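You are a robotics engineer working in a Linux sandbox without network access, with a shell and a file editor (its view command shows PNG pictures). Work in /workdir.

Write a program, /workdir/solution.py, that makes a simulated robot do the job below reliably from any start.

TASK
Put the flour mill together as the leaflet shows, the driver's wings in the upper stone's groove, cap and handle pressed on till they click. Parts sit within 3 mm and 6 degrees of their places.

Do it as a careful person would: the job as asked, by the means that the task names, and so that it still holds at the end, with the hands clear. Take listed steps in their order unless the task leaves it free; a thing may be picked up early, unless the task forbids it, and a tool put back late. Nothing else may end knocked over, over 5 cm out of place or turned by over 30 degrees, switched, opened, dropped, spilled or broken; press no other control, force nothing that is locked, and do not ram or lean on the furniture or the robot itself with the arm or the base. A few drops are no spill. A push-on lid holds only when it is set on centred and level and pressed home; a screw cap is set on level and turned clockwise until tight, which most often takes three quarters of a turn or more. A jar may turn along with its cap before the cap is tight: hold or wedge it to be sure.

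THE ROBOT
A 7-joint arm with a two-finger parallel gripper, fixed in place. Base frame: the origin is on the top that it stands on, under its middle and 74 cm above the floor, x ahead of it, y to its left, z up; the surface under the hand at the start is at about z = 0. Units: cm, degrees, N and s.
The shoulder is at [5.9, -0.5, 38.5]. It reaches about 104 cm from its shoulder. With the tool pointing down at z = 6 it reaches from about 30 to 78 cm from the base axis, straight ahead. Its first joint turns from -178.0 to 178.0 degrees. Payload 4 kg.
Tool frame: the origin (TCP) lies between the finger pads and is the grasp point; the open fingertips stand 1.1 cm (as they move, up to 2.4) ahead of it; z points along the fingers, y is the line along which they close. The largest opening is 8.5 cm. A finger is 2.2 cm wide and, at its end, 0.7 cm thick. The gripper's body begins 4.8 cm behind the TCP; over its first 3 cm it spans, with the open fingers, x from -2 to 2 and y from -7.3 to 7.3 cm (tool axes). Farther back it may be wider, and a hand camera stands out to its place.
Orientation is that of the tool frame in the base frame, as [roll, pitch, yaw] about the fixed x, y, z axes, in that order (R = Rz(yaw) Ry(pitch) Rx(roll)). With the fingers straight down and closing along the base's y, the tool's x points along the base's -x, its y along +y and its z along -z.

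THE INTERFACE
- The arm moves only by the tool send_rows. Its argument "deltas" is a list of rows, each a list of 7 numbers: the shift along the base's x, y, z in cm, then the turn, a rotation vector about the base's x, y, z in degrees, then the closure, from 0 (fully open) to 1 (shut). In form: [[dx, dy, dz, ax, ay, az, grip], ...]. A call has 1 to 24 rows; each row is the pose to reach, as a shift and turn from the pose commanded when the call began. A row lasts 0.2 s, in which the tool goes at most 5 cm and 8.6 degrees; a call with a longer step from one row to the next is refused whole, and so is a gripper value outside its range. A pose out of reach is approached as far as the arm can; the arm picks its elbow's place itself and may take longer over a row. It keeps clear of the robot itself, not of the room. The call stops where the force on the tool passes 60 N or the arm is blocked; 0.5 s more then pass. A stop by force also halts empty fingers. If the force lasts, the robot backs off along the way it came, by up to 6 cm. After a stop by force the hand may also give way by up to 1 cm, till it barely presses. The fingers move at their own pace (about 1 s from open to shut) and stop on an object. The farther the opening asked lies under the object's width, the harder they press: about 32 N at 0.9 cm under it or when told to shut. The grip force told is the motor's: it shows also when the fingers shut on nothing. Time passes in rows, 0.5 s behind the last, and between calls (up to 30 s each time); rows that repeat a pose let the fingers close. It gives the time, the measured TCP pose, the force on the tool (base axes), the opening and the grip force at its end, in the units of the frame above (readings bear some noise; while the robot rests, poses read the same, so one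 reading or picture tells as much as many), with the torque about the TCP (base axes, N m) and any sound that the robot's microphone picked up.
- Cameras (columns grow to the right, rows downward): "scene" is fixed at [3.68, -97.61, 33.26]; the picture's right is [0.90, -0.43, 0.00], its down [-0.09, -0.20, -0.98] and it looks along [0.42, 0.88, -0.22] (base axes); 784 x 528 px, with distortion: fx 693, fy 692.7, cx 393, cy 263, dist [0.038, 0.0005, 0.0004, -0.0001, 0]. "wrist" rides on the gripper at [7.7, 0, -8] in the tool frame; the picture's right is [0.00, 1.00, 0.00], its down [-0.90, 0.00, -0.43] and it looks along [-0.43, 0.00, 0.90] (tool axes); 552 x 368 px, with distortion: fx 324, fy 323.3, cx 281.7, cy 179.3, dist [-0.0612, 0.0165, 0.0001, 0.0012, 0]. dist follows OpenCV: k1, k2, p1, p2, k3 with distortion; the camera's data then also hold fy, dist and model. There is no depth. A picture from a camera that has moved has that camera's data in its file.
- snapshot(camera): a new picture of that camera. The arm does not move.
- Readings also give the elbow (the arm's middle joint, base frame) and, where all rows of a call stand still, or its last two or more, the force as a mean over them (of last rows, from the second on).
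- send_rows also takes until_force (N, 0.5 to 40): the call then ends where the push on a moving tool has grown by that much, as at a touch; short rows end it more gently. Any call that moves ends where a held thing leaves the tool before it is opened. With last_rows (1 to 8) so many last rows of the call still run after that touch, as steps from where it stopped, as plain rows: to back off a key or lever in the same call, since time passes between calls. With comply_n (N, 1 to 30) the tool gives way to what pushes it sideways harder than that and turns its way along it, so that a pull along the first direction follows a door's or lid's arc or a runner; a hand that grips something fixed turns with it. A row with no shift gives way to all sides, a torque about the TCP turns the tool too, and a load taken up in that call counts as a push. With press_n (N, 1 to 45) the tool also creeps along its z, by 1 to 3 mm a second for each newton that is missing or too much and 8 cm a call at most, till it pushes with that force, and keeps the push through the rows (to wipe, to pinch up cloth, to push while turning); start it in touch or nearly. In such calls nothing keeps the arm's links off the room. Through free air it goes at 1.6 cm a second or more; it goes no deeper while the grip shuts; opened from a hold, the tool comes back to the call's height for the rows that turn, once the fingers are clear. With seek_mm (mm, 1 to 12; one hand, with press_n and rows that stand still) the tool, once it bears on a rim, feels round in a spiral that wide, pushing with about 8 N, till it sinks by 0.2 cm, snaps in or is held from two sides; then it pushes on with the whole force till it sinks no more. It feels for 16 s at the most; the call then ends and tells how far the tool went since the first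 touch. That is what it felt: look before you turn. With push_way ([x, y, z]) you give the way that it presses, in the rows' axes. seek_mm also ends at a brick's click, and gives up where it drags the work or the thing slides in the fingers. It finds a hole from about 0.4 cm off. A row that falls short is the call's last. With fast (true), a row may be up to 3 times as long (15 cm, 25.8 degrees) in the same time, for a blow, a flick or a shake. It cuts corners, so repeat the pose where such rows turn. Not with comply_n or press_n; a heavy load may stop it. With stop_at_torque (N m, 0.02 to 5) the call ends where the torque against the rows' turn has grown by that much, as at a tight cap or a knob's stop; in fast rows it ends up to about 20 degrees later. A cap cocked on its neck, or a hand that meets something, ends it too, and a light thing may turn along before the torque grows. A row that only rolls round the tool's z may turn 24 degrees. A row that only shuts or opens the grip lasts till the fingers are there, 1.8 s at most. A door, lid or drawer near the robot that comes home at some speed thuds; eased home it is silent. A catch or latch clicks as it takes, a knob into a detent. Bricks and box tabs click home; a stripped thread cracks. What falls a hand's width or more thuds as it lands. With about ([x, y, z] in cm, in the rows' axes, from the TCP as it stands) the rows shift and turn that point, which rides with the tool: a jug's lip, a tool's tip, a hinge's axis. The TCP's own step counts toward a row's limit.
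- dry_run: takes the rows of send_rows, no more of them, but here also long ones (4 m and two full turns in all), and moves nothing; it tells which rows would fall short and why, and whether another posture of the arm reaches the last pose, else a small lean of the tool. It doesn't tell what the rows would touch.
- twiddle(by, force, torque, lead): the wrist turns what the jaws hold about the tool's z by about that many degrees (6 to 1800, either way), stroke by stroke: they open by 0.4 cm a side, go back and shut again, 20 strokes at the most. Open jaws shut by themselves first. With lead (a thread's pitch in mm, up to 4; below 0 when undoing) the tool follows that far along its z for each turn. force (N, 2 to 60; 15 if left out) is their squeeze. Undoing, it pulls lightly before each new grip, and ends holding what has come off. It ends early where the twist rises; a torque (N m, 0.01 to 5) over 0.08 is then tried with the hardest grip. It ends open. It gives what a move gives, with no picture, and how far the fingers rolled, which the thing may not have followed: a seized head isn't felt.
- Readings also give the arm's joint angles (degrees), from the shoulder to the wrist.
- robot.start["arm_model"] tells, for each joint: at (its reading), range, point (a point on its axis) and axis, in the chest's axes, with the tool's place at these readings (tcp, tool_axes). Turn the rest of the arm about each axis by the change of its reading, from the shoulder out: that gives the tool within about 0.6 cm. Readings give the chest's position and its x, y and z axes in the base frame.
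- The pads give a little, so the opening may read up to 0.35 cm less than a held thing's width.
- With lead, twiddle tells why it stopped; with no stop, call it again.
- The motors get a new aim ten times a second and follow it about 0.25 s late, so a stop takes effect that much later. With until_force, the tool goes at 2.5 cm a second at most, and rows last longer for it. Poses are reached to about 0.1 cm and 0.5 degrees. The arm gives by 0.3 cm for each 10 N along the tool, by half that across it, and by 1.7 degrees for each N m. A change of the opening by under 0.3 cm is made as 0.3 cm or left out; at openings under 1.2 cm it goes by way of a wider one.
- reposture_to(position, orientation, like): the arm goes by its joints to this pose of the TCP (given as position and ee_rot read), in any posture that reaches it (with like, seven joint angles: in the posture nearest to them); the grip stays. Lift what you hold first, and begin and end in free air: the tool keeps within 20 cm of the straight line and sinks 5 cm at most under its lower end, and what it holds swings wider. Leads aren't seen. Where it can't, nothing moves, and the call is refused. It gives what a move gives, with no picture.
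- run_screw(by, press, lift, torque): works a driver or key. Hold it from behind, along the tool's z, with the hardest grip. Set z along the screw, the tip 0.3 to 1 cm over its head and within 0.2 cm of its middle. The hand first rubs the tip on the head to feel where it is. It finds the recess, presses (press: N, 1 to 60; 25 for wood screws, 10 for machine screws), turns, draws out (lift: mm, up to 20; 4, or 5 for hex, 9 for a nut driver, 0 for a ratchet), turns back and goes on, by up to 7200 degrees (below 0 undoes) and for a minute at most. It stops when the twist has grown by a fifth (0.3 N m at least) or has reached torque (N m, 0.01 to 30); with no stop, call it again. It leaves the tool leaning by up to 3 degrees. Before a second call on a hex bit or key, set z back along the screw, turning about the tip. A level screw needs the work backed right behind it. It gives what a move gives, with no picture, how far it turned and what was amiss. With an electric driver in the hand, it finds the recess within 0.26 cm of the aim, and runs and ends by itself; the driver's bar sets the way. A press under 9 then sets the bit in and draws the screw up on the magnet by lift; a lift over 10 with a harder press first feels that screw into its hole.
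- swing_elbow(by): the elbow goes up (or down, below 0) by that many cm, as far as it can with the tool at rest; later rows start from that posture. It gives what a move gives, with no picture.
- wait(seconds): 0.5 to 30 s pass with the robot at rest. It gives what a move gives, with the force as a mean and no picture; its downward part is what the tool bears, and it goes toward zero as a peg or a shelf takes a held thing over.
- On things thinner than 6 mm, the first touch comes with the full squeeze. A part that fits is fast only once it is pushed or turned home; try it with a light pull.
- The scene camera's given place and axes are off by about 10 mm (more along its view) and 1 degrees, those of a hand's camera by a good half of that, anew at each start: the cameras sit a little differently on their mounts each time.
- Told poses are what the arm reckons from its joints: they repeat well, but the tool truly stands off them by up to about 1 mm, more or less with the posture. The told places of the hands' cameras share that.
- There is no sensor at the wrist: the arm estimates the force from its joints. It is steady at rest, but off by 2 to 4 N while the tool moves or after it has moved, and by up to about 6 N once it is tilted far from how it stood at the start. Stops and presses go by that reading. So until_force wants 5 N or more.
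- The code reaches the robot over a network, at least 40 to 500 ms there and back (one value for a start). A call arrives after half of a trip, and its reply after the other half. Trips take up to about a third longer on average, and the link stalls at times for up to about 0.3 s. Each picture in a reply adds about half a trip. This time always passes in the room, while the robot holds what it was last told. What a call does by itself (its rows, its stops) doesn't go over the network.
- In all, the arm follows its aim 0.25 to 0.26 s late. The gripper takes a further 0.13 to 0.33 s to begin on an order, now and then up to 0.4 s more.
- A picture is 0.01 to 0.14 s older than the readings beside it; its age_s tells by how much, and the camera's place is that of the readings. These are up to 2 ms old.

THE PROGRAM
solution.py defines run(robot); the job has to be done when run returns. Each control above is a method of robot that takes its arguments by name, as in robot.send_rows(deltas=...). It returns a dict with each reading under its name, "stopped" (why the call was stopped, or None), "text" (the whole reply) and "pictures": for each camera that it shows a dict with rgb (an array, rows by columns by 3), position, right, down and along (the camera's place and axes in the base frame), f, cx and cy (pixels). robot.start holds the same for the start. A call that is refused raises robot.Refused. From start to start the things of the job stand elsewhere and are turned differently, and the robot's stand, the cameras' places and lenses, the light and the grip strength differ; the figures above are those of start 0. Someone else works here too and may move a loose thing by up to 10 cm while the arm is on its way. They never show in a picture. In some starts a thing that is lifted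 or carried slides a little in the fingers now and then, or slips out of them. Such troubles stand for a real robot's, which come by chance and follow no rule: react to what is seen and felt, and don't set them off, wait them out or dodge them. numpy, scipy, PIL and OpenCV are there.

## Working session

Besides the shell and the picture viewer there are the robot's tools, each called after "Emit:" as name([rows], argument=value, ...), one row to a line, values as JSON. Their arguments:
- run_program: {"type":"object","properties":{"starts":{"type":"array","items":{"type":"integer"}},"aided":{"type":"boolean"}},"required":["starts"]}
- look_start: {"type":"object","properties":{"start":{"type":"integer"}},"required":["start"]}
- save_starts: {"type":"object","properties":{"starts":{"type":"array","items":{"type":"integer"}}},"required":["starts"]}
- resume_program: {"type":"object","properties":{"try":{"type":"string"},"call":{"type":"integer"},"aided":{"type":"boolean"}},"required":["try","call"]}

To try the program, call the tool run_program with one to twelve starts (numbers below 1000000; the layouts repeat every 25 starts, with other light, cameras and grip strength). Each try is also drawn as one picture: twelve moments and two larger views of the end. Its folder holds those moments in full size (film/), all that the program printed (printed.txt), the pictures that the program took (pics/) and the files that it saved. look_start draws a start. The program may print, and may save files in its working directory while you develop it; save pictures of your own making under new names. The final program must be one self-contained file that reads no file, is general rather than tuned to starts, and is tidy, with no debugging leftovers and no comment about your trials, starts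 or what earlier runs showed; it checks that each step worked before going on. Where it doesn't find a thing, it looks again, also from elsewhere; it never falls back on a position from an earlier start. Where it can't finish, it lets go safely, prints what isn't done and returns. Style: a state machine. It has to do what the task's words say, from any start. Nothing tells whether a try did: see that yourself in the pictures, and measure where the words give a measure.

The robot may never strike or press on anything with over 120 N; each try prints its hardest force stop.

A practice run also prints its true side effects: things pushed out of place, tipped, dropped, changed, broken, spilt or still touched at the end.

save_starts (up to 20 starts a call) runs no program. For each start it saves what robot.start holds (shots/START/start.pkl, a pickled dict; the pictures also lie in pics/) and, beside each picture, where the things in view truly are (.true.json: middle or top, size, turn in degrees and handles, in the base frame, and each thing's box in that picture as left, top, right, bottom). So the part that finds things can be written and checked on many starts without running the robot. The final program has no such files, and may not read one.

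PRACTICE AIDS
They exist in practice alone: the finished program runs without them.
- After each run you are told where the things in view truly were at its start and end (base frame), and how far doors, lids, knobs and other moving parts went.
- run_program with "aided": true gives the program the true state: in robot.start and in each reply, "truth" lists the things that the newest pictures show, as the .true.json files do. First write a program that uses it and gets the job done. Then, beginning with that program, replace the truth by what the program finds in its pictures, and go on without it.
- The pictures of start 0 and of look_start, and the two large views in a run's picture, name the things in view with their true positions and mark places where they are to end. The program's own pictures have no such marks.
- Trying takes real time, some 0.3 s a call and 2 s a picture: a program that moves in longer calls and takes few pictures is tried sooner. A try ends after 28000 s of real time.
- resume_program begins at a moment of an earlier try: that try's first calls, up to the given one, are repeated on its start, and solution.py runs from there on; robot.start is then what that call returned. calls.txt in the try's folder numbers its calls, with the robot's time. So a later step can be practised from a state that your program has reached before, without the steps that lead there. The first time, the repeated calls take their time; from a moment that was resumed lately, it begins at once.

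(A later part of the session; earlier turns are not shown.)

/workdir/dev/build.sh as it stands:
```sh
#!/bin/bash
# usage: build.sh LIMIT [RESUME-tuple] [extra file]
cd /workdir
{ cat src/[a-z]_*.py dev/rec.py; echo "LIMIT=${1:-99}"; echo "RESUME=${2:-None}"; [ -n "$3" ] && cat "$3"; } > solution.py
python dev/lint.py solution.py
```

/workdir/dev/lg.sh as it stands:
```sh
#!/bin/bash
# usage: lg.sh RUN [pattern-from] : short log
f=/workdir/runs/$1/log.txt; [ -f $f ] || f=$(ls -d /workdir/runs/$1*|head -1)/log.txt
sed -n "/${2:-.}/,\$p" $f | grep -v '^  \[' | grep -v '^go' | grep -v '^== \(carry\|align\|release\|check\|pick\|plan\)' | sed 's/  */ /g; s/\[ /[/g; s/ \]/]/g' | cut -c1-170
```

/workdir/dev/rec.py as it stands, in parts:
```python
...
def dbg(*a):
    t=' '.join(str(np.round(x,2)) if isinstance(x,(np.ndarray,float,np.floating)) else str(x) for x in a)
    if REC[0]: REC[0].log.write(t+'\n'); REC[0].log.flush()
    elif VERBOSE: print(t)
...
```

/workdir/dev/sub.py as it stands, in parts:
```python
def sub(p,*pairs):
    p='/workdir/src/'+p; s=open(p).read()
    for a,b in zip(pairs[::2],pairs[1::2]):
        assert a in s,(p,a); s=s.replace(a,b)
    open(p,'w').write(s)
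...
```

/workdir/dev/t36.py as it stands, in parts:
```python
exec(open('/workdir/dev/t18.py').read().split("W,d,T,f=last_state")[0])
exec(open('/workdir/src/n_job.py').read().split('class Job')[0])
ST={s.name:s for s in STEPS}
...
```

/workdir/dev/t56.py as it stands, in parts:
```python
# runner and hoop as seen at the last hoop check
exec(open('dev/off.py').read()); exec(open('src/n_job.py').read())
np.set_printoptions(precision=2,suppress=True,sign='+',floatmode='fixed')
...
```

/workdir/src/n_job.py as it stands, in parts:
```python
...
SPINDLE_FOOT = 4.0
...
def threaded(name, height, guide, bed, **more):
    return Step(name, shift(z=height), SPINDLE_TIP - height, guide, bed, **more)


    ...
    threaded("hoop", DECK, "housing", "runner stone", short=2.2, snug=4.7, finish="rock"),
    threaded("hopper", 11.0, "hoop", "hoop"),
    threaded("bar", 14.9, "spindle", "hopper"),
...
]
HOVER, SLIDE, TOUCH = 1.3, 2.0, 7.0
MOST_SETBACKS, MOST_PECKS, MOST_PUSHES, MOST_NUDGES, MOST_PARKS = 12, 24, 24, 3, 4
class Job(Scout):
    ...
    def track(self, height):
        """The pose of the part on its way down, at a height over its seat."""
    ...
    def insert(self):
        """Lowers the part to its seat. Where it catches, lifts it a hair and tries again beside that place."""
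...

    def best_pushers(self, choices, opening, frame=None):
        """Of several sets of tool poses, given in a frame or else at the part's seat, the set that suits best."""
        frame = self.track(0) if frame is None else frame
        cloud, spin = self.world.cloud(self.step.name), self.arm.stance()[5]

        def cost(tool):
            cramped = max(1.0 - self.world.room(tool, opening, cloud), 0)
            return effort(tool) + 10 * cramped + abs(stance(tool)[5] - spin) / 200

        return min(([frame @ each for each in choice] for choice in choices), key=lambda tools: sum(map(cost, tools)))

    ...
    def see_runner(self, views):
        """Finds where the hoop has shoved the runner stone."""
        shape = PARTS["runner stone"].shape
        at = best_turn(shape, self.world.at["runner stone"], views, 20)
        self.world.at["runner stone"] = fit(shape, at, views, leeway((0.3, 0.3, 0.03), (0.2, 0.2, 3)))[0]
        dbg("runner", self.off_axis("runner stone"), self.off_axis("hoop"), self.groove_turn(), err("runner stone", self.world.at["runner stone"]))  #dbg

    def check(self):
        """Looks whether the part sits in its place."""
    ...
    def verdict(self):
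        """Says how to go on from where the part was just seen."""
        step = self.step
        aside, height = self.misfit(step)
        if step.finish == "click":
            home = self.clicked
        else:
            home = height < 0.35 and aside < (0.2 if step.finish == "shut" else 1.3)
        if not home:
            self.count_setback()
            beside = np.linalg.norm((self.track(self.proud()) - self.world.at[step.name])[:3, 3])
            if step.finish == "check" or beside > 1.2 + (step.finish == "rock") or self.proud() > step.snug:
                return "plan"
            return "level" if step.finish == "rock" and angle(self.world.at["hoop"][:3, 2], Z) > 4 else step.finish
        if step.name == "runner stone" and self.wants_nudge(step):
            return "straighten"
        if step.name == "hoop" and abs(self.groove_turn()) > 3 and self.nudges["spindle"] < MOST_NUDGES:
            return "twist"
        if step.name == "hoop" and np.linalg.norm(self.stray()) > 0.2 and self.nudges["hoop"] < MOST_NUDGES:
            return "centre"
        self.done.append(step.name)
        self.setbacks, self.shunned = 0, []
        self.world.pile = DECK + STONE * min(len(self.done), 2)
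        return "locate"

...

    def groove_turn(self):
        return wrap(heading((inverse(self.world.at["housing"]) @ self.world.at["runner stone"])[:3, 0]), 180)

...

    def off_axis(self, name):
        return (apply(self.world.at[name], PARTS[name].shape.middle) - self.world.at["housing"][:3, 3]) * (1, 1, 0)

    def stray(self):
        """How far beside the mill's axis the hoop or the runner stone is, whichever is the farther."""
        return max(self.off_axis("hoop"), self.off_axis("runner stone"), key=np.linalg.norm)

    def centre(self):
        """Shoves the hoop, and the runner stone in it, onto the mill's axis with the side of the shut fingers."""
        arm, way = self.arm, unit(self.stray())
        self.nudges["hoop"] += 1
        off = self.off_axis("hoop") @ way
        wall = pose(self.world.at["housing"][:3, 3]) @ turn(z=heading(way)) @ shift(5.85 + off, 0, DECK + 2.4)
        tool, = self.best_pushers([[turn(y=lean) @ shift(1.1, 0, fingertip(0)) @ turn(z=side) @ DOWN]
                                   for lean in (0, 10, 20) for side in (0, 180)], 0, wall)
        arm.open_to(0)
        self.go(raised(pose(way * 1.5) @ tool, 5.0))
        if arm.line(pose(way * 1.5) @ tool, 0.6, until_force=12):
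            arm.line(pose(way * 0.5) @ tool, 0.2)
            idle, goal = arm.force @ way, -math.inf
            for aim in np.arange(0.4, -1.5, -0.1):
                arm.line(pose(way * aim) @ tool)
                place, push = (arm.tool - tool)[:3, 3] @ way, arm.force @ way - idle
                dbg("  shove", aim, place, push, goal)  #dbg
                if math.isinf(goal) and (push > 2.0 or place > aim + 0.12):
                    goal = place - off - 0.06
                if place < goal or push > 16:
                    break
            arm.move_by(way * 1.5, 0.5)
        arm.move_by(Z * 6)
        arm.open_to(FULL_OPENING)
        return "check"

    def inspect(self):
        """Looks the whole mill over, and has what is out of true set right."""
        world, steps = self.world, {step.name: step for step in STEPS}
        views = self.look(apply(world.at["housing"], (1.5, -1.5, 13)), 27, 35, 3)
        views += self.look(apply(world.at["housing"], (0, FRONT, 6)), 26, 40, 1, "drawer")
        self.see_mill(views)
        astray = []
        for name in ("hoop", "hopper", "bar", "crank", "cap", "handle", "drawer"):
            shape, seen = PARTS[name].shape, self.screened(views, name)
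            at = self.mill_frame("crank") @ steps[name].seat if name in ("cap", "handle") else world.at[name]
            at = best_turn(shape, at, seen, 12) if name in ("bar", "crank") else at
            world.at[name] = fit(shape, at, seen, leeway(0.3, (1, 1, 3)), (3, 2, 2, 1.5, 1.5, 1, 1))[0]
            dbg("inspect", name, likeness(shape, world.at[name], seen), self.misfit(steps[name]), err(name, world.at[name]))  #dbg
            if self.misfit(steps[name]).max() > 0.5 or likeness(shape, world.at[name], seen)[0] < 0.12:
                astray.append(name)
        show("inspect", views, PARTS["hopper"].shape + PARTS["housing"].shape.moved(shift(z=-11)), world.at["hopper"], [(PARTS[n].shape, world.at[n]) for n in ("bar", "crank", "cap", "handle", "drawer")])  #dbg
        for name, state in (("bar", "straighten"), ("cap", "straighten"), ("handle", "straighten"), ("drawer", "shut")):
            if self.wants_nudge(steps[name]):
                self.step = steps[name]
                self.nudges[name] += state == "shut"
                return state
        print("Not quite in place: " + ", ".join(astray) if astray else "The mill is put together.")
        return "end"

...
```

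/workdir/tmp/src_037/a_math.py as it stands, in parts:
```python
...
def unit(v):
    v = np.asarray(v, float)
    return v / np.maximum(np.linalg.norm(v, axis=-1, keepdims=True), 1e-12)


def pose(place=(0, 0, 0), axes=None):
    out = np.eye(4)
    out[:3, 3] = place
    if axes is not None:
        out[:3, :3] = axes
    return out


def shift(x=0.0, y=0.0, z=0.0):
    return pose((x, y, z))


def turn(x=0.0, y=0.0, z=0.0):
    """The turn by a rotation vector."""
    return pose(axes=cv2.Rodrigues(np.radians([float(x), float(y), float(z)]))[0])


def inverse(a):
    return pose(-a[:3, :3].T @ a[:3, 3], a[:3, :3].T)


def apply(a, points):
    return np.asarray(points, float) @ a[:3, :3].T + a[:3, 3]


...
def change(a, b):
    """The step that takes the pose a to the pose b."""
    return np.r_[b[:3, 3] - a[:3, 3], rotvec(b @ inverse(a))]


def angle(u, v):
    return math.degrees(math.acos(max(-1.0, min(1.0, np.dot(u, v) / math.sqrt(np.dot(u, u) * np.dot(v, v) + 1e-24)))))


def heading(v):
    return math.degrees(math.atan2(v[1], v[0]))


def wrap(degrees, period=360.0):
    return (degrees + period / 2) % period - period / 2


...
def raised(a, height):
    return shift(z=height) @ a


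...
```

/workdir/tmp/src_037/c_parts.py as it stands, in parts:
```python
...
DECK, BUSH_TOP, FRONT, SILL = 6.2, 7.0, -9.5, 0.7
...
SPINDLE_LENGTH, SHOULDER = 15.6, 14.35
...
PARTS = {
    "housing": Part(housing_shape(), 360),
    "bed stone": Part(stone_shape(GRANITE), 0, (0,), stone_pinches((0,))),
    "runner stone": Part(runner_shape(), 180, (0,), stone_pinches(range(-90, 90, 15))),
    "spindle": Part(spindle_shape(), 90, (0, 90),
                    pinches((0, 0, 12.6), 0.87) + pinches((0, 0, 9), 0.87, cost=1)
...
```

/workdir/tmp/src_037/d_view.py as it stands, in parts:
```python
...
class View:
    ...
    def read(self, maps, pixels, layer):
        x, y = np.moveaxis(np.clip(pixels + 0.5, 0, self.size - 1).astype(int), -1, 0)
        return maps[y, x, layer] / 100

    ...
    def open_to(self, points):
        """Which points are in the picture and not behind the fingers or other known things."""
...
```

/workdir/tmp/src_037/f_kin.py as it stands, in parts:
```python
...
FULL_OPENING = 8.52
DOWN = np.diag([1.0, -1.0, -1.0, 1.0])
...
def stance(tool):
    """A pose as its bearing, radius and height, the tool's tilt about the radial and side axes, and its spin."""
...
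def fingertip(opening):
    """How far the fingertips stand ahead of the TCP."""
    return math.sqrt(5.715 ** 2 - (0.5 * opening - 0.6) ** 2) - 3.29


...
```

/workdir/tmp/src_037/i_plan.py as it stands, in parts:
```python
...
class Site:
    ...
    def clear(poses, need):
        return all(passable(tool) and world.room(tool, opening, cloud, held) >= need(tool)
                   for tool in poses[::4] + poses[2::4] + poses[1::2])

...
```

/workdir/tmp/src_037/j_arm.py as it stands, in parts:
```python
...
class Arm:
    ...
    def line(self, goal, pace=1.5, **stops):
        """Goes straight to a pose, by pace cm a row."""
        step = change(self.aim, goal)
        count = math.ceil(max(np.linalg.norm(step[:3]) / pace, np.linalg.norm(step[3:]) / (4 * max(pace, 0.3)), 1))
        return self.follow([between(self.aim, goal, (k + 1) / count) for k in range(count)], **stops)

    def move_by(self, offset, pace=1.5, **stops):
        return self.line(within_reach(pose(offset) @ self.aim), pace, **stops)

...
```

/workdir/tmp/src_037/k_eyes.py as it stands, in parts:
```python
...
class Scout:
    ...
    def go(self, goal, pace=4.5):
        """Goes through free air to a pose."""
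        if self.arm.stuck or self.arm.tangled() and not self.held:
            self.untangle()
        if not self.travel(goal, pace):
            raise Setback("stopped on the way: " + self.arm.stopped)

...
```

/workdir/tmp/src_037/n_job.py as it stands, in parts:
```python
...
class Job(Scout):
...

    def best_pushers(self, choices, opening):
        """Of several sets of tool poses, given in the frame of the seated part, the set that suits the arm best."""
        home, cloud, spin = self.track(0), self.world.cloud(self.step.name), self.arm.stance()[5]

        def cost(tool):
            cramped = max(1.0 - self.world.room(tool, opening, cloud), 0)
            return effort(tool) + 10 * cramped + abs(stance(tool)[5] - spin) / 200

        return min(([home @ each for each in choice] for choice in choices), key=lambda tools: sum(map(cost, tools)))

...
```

```bash
cd /workdir && python - <<'E'
import sys,re; sys.path.insert(0,'dev')
from sub import *
p='/workdir/src/n_job.py'; s=open(p).read()
a=s.index('    def groove_turn(self):'); b=s.index('    def inspect(self):')
new='''    def off_axis(self, name):
        return (apply(self.world.at[name], PARTS[name].shape.middle) - self.world.at["housing"][:3, 3]) * (1, 1, 0)

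    def groove_turn(self):
        return wrap(heading((inverse(self.world.at["housing"]) @ self.world.at["runner stone"])[:3, 0]), 180)

    def centre(self):
        """Shoves the seated hoop toward the mill's axis with the side of the shut fingers."""
        arm, way = self.arm, unit(self.off_axis("hoop"))
        self.nudges["hoop"] += 1
        off = self.off_axis("hoop") @ way
        wall = pose(self.world.at["housing"][:3, 3]) @ turn(z=heading(way)) @ shift(5.85 + off, 0, DECK + 2.4)
        tool, = self.best_pushers([[turn(y=lean) @ shift(1.1, 0, fingertip(0)) @ turn(z=side) @ DOWN]
                                   for lean in (0, 10, 20) for side in (0, 180)], 0, wall)
        arm.open_to(0)
        self.go(raised(pose(way * 1.5) @ tool, 5.0))
        if arm.line(pose(way * 1.5) @ tool, 0.6, until_force=12):
            arm.line(pose(way * 0.5) @ tool, 0.2)
            idle, goal = arm.force @ way, -math.inf
            for aim in np.arange(0.4, -1.5, -0.1):
                arm.line(pose(way * aim) @ tool)
                place, push = (arm.tool - tool)[:3, 3] @ way, arm.force @ way - idle
                if math.isinf(goal) and (push > 2.0 or place > aim + 0.12):
                    goal = place - off
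                dbg("  shove", aim, place, push, goal)  #dbg
                if place < goal or push > 13:
                    break
            arm.move_by(way * 1.5, 0.5)
        arm.move_by(Z * 6)
        arm.open_to(FULL_OPENING)
        return "check"

    def grind(self):
        """Sets the runner stone true by the spindle. The driver can only shove the stone across its groove, so for
        a shove along it, the stone is given a quarter turn first, and turned back afterwards."""
        arm, askew = self.arm, self.groove_turn()
        self.nudges["spindle"] += 1
        foot = self.world.at["housing"] @ shift(z=SPINDLE_FOOT)
        off = self.off_axis("runner stone") @ foot[:3, 0]
        lean = math.copysign(min(4.5 * abs(off) + 0.7, 1.9), off)
        path = [(0, askew), (lean, askew), (lean, 90 + BACKLASH), (-lean, 90 + BACKLASH), (-lean, -BACKLASH),
                (-lean, 0), (0, 0)]
        tools = self.best_pushers([[turn(y=tip) @ shift(z=SHOULDER) @ turn(z=side + yaw) @ DOWN for tip, yaw in path]
                                   for side in range(0, 360, 90)], 3.0, foot)
        arm.open_to(3.0)
        self.go(raised(tools[0], 5.0))
        if arm.line(tools[0], 0.4, until_force=9):
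            arm.open_to(0)
            for tool in tools[1:]:
                free = arm.line(tool, 0.15 if angle(tool[:3, 0], arm.aim[:3, 0]) < 20 else 0.7, until_force=15)
                dbg("  grind", free, arm.force, change(tool, arm.tool))  #dbg
            arm.open_to(3.0)
        arm.move_by(Z * 5, 0.8)
        arm.open_to(FULL_OPENING)
        return "check"

'''
open(p,'w').write(s[:a]+new+s[b:])
sub('n_job.py','''        if step.name == "hoop" and abs(self.groove_turn()) > 3 and self.nudges["spindle"] < MOST_NUDGES:
            return "twist"
        if step.name == "hoop" and np.linalg.norm(self.stray()) > 0.2 and self.nudges["hoop"] < MOST_NUDGES:
            return "centre"
''','''        if step.name == "hoop":
            hoop, runner = (np.linalg.norm(self.off_axis(name)) for name in ("hoop", "runner stone"))
            if (runner > 0.2 or abs(self.groove_turn()) > 3) and self.nudges["spindle"] < MOST_NUDGES:
                return "grind"
            if hoop > 0.2 and self.nudges["hoop"] < MOST_NUDGES:
                return "centre"
''','HOVER, SLIDE, TOUCH = 1.3, 2.0, 7.0','HOVER, SLIDE, TOUCH, BACKLASH = 1.3, 2.0, 7.0, 6.0',
'''dbg("runner", self.off_axis("runner stone"), self.off_axis("hoop"),''','''dbg("runner", self.off_axis("runner stone") @ self.world.at["housing"][:3, :2], self.off_axis("hoop") @ self.world.at["housing"][:3, :2],''')
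E
dev/build.sh 6 "('037_start18',513)"
```

```text
lint done
```

```bash
cd /workdir && python - <<'E'
import sys,re; sys.path.insert(0,'dev')
from sub import *
sub('n_job.py','''        tools = self.best_pushers([[turn(y=tip) @ shift(z=SHOULDER) @ turn(z=side + yaw) @ DOWN for tip, yaw in path]
                                   for side in range(0, 360, 90)], 3.0, foot)
''','''        side = min(range(0, 360, 90), key=lambda side: abs(stance(foot @ turn(z=side + 45) @ DOWN)[5]))
        tools = [foot @ turn(y=tip) @ shift(z=SHOULDER) @ turn(z=side + yaw) @ DOWN for tip, yaw in path]
''')
E
dev/build.sh 6 "('037_start18',513)"
```

```text
lint done
```

Emit:
resume_program(try="037_start18", call=513, aided=true)

```text
start 18: the program ran to its end; ended at 1529 s after 40 calls; force stops 0; side effects: none; picture: runs/042_start18/film.png
truly, at the start (base frame, cm): flour mill housing middle [53.4, 10.2, 3.5], turned 127.0 degrees; bed stone middle [75.0, 0.2, 2.1], turned 140.0 degrees; runner stone middle [85.5, -11.5, 2.1], turned -77.0 degrees; wooden hoop middle [75.2, -24.7, 3.7], turned 22.0 degrees; flour drawer middle [69.2, -10.7, 2.9], turned -55.0 degrees; spindle middle [23.0, 25.1, 8.8], turned 135.0 degrees; winged driver middle [52.2, 31.3, 2.2], turned 138.0 degrees; short spring middle [47.7, 39.8, 1.6], turned -74.0 degrees; hopper middle [32.7, 21.1, 3.3], turned -39.0 degrees; bearing bar middle [43.9, 29.8, 1.9], turned -33.0 degrees; mill crank middle [29.1, 36.5, 2.5], turned -25.0 degrees; crank handle middle [39.2, 38.5, 3.3], turned 135.0 degrees; spindle cap middle [42.5, 44.1, 1.0], turned 46.0 degrees; flour mill leaflet middle [35.6, -11.1, 13.3], turned 135.0 degrees; millstone board middle [74.8, -10.8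, 0.5], turned 140.0 degrees; hopper board middle [35.0, 28.6, 1.9], turned 135.0 degrees
truly, at the end (base frame, cm): flour mill housing middle [53.4, 10.2, 3.5], turned 127.0 degrees; bed stone middle [52.5, 9.4, 7.3], turned 41.0 degrees; runner stone middle [52.5, 9.4, 9.5], turned 129.0 degrees; wooden hoop middle [52.3, 9.5, 8.9], turned 111.0 degrees; flour drawer middle [69.2, -10.7, 2.9], turned -55.0 degrees; spindle middle [52.5, 9.4, 11.8], turned 127.0 degrees; winged driver middle [52.5, 9.4, 11.0], turned 128.0 degrees; short spring middle [52.5, 9.4, 13.8], turned 18.0 degrees; hopper middle [32.7, 21.1, 3.3], turned -39.0 degrees; bearing bar middle [43.9, 29.8, 1.9], turned -33.0 degrees; mill crank middle [29.1, 36.5, 2.5], turned -25.0 degrees; crank handle middle [39.2, 38.5, 3.3], turned 135.0 degrees; spindle cap middle [42.5, 44.1, 1.0], turned 46.0 degrees; flour mill leaflet middle [35.6, -11.1, 13.3], turned 135.0 degrees; hopper board middle [35.0, 28.6, 1.9], turned 135.0 degrees; millstone board middle [74.8, -10.8, 0.5], turned 140.0 degrees
```

```bash
cd /workdir; dev/lg.sh 042_start18 | grep -v '^spindle\|^mill\|^check'
```

```text
runner [0.44 0.09] [0.26 -0.02] 10.29 at [52.2 9.8 9.57] yaw -42.9 tilt 0.2 ERR [0.2 -0. 0.07] y-0.9 t0
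== grind hoop
 grind True [-1. 0.9 1.8] [-0.08 -0.03 -0.06 -0.05 -0.39 -0.09]
 grind True [-2.3 -1.5 0.8] [-0.04 -0.12 -0.03 -0.02 -0.13 -0.3]
 grind True [-2.6 3.7 2.1] [-0.08 0.02 -0.01 0.15 0.02 0.1]
 grind True [-2.8 5.3 3.] [-0.11 0.12 0.06 0.18 -0.46 0.28]
 grind True [-3.2 4.8 2.1] [-0.13 0.09 0.04 0.18 -0.22 -0.22]
 grind True [-0.6 2.7 0.9] [-0.03 0.02 0. 0.06 -0.06 -0.11]
runner [-0.05 0.03] [0.13 0.09] 2.22 at [52.56 9.46 9.56] yaw -51.1 tilt 0.2 ERR [0.06 0.06 0.06] y-0.1 t0
== locate hoop
```

```bash
cd /workdir && python - <<'E'
import sys,re; sys.path.insert(0,'dev')
from sub import *
sub('n_job.py','''        off = self.off_axis("runner stone") @ foot[:3, 0]
        lean = math.copysign(min(4.5 * abs(off) + 0.7, 1.9), off)
''','''        lean = np.clip(4.0 * self.off_axis("runner stone") @ foot[:3, 0], -1.9, 1.9)
''','BACKLASH = 1.3, 2.0, 7.0, 6.0','BACKLASH = 1.3, 2.0, 7.0, 7.5','90 + BACKLASH','95')
E
cat > dev/x_push.py <<'E'
def experiment(job,state):
    job.check()
    real=job.off_axis
    for lean in (1.8,-1.0,0.6,-1.4,1.0,0.0):
        dbg('LEAN',lean)
        job.off_axis=lambda n: job.world.at['housing'][:3,0]*lean/4
        job.grind(); job.off_axis=real; job.done=job.done[:5]; job.nudges.clear(); job.check()
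E
dev/build.sh 6 "('037_start18',513)" dev/x_push.py
```

```text
lint done
```

Emit:
resume_program(try="037_start18", call=513, aided=true)

```text
start 18: the program ran to its end; ended at 1957 s after 176 calls; force stops 0; side effects: none; picture: runs/043_start18/film.png
truly, at the start (base frame, cm): flour mill housing middle [53.4, 10.2, 3.5], turned 127.0 degrees; bed stone middle [75.0, 0.2, 2.1], turned 140.0 degrees; runner stone middle [85.5, -11.5, 2.1], turned -77.0 degrees; wooden hoop middle [75.2, -24.7, 3.7], turned 22.0 degrees; flour drawer middle [69.2, -10.7, 2.9], turned -55.0 degrees; spindle middle [23.0, 25.1, 8.8], turned 135.0 degrees; winged driver middle [52.2, 31.3, 2.2], turned 138.0 degrees; short spring middle [47.7, 39.8, 1.6], turned -74.0 degrees; hopper middle [32.7, 21.1, 3.3], turned -39.0 degrees; bearing bar middle [43.9, 29.8, 1.9], turned -33.0 degrees; mill crank middle [29.1, 36.5, 2.5], turned -25.0 degrees; crank handle middle [39.2, 38.5, 3.3], turned 135.0 degrees; spindle cap middle [42.5, 44.1, 1.0], turned 46.0 degrees; flour mill leaflet middle [35.6, -11.1, 13.3], turned 135.0 degrees; millstone board middle [74.8, -10.8, 0.5], turned 140.0 degrees; hopper board middle [35.0, 28.6, 1.9], turned 135.0 degrees
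truly, at the end (base frame, cm): flour mill housing middle [53.4, 10.2, 3.5], turned 127.0 degrees; bed stone middle [52.5, 9.4, 7.3], turned 42.0 degrees; runner stone middle [52.5, 9.3, 9.5], turned 126.0 degrees; wooden hoop middle [52.4, 9.5, 8.9], turned 111.0 degrees; flour drawer middle [69.2, -10.7, 2.9], turned -55.0 degrees; spindle middle [52.5, 9.4, 11.8], turned 127.0 degrees; winged driver middle [52.5, 9.4, 11.0], turned 126.0 degrees; short spring middle [52.5, 9.4, 13.8], turned 14.0 degrees; hopper middle [32.7, 21.1, 3.3], turned -39.0 degrees; bearing bar middle [43.9, 29.8, 1.9], turned -33.0 degrees; mill crank middle [29.1, 36.5, 2.5], turned -25.0 degrees; crank handle middle [39.2, 38.5, 3.3], turned 135.0 degrees; spindle cap middle [42.5, 44.1, 1.0], turned 46.0 degrees; flour mill leaflet middle [35.6, -11.1, 13.3], turned 135.0 degrees; hopper board middle [35.0, 28.6, 1.9], turned 135.0 degrees; millstone board middle [74.8, -10.8, 0.5], turned 140.0 degrees
```

```bash
cd /workdir && dev/lg.sh 043_start18 | grep '^runner\|^LEAN\|False' | cut -c1-60
```

```text
runner [0.47 0.1] [0.3 0.01] 10.37 at [52.19 9.81 9.56] yaw 
LEAN 1.8
runner [-0.04 0.01] [0.13 0.1] 0.89 at [52.59 9.47 9.56] yaw
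LEAN -1.0
runner [0.12 0.01] [0.15 0.08] -0.64 at [52.51 9.59 9.57] ya
LEAN 0.6
runner [-0.07 -0.] [0.13 0.07] 0.05 at [52.65 9.45 9.58] yaw
LEAN -1.4
runner [0.16 0.03] [0.11 0.08] -0.69 at [52.48 9.62 9.57] ya
LEAN 1.0
runner [-0.1 0.02] [0.1 0.06] -0.22 at [52.65 9.4 9.58] yaw 
LEAN 0.0
runner [-0.12 0.01] [0.06 0.05] -0.69 at [52.66 9.38 9.58] y
```

```bash
cd /workdir && python - <<'E'
import sys,re; sys.path.insert(0,'dev')
from sub import *
p='/workdir/src/n_job.py'; s=open(p).read()
a=s.index('    def centre(self):'); b=s.index('    def grind(self):')
open(p,'w').write(s[:a]+s[b:])
sub('n_job.py','''        if step.name == "hoop":
            hoop, runner = (np.linalg.norm(self.off_axis(name)) for name in ("hoop", "runner stone"))
            if (runner > 0.2 or abs(self.groove_turn()) > 3) and self.nudges["spindle"] < MOST_NUDGES:
                return "grind"
            if hoop > 0.2 and self.nudges["hoop"] < MOST_NUDGES:
                return "centre"
''','''        if step.name == "hoop" and self.wants_grind():
            return "grind"
''','''    def grind(self):
''','''    def wants_grind(self):
        off = max(np.linalg.norm(self.off_axis(name)) for name in ("hoop", "runner stone"))
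        return (off > 0.19 or abs(self.groove_turn()) > 3) and self.nudges["spindle"] < MOST_NUDGES

    def grind(self):
''','''    def best_pushers(self, choices, opening, frame=None):
        """Of several sets of tool poses, given in a frame or else at the part's seat, the set that suits best."""
        frame = self.track(0) if frame is None else frame
        cloud, spin = self.world.cloud(self.step.name), self.arm.stance()[5]
''','''    def best_pushers(self, choices, opening):
        """Of several sets of tool poses, given in the frame of the seated part, the set that suits the arm best."""
        home, cloud, spin = self.track(0), self.world.cloud(self.step.name), self.arm.stance()[5]
''','[frame @ each for each in choice]','[home @ each for each in choice]',
'threaded("hopper", 11.0, "hoop", "hoop")','threaded("hopper", 11.0, "hoop", "housing")',
'''        """Sets the runner stone true by the spindle. The driver can only shove the stone across its groove, so for
        a shove along it, the stone is given a quarter turn first, and turned back afterwards."""''',
'''        """Sets the runner stone true by the spindle; the hoop goes along. The driver can only shove the stone
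        across its groove, so the stone gets a quarter turn, then the shove, and is turned back."""''')
E
sed -n '/def off_axis/,/def inspect/p' src/n_job.py; dev/build.sh 99; rm -rf tmp/src_037; cp -r src tmp/src_044; df -h /workdir | tail -1
```

```text
    def off_axis(self, name):
        return (apply(self.world.at[name], PARTS[name].shape.middle) - self.world.at["housing"][:3, 3]) * (1, 1, 0)

    def groove_turn(self):
        return wrap(heading((inverse(self.world.at["housing"]) @ self.world.at["runner stone"])[:3, 0]), 180)

    def wants_grind(self):
        off = max(np.linalg.norm(self.off_axis(name)) for name in ("hoop", "runner stone"))
        return (off > 0.19 or abs(self.groove_turn()) > 3) and self.nudges["spindle"] < MOST_NUDGES

    def grind(self):
        """Sets the runner stone true by the spindle; the hoop goes along. The driver can only shove the stone
        across its groove, so the stone gets a quarter turn, then the shove, and is turned back."""
        arm, askew = self.arm, self.groove_turn()
        self.nudges["spindle"] += 1
        foot = self.world.at["housing"] @ shift(z=SPINDLE_FOOT)
        lean = np.clip(4.0 * self.off_axis("runner stone") @ foot[:3, 0], -1.9, 1.9)
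        path = [(0, askew), (lean, askew), (lean, 95), (-lean, 95), (-lean, -BACKLASH),
                (-lean, 0), (0, 0)]
        side = min(range(0, 360, 90), key=lambda side: abs(stance(foot @ turn(z=side + 45) @ DOWN)[5]))
        tools = [foot @ turn(y=tip) @ shift(z=SHOULDER) @ turn(z=side + yaw) @ DOWN for tip, yaw in path]
        arm.open_to(3.0)
        self.go(raised(tools[0], 5.0))
        if arm.line(tools[0], 0.4, until_force=9):
            arm.open_to(0)
            for tool in tools[1:]:
                free = arm.line(tool, 0.15 if angle(tool[:3, 0], arm.aim[:3, 0]) < 20 else 0.7, until_force=15)
                dbg("  grind", free, arm.force, change(tool, arm.tool))  #dbg
            arm.open_to(3.0)
        arm.move_by(Z * 5, 0.8)
        arm.open_to(FULL_OPENING)
        return "check"

    def inspect(self):
lint done
/dev/vda        252G   12G   70G  15% /
```

```bash
cd /workdir && ls && wc -l src/*.py && cat dev/build.sh dev/final.sh
```

```text
dev
pics
runs
shots
solution.py
src
start0
tmp
   105 src/a_math.py
    93 src/b_shape.py
   191 src/c_parts.py
   232 src/d_view.py
    60 src/e_fit.py
   126 src/f_kin.py
   272 src/g_find.py
    73 src/h_world.py
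   231 src/i_plan.py
    98 src/j_arm.py
   265 src/k_eyes.py
   676 src/n_job.py
  2422 total
#!/bin/bash
# usage: build.sh LIMIT [RESUME-tuple] [extra file]
cd /workdir
{ cat src/[a-z]_*.py dev/rec.py; echo "LIMIT=${1:-99}"; echo "RESUME=${2:-None}"; [ -n "$3" ] && cat "$3"; } > solution.py
python dev/lint.py solution.py
#!/bin/bash
# builds the self-contained program into $1 (default solution.py)
cd /workdir; out=${1:-solution.py}
cat src/[a-z]_*.py | grep -v '#dbg$' > $out
python dev/lint.py $out x; grep -n 'dbg\|show(' $out; wc -l $out
```

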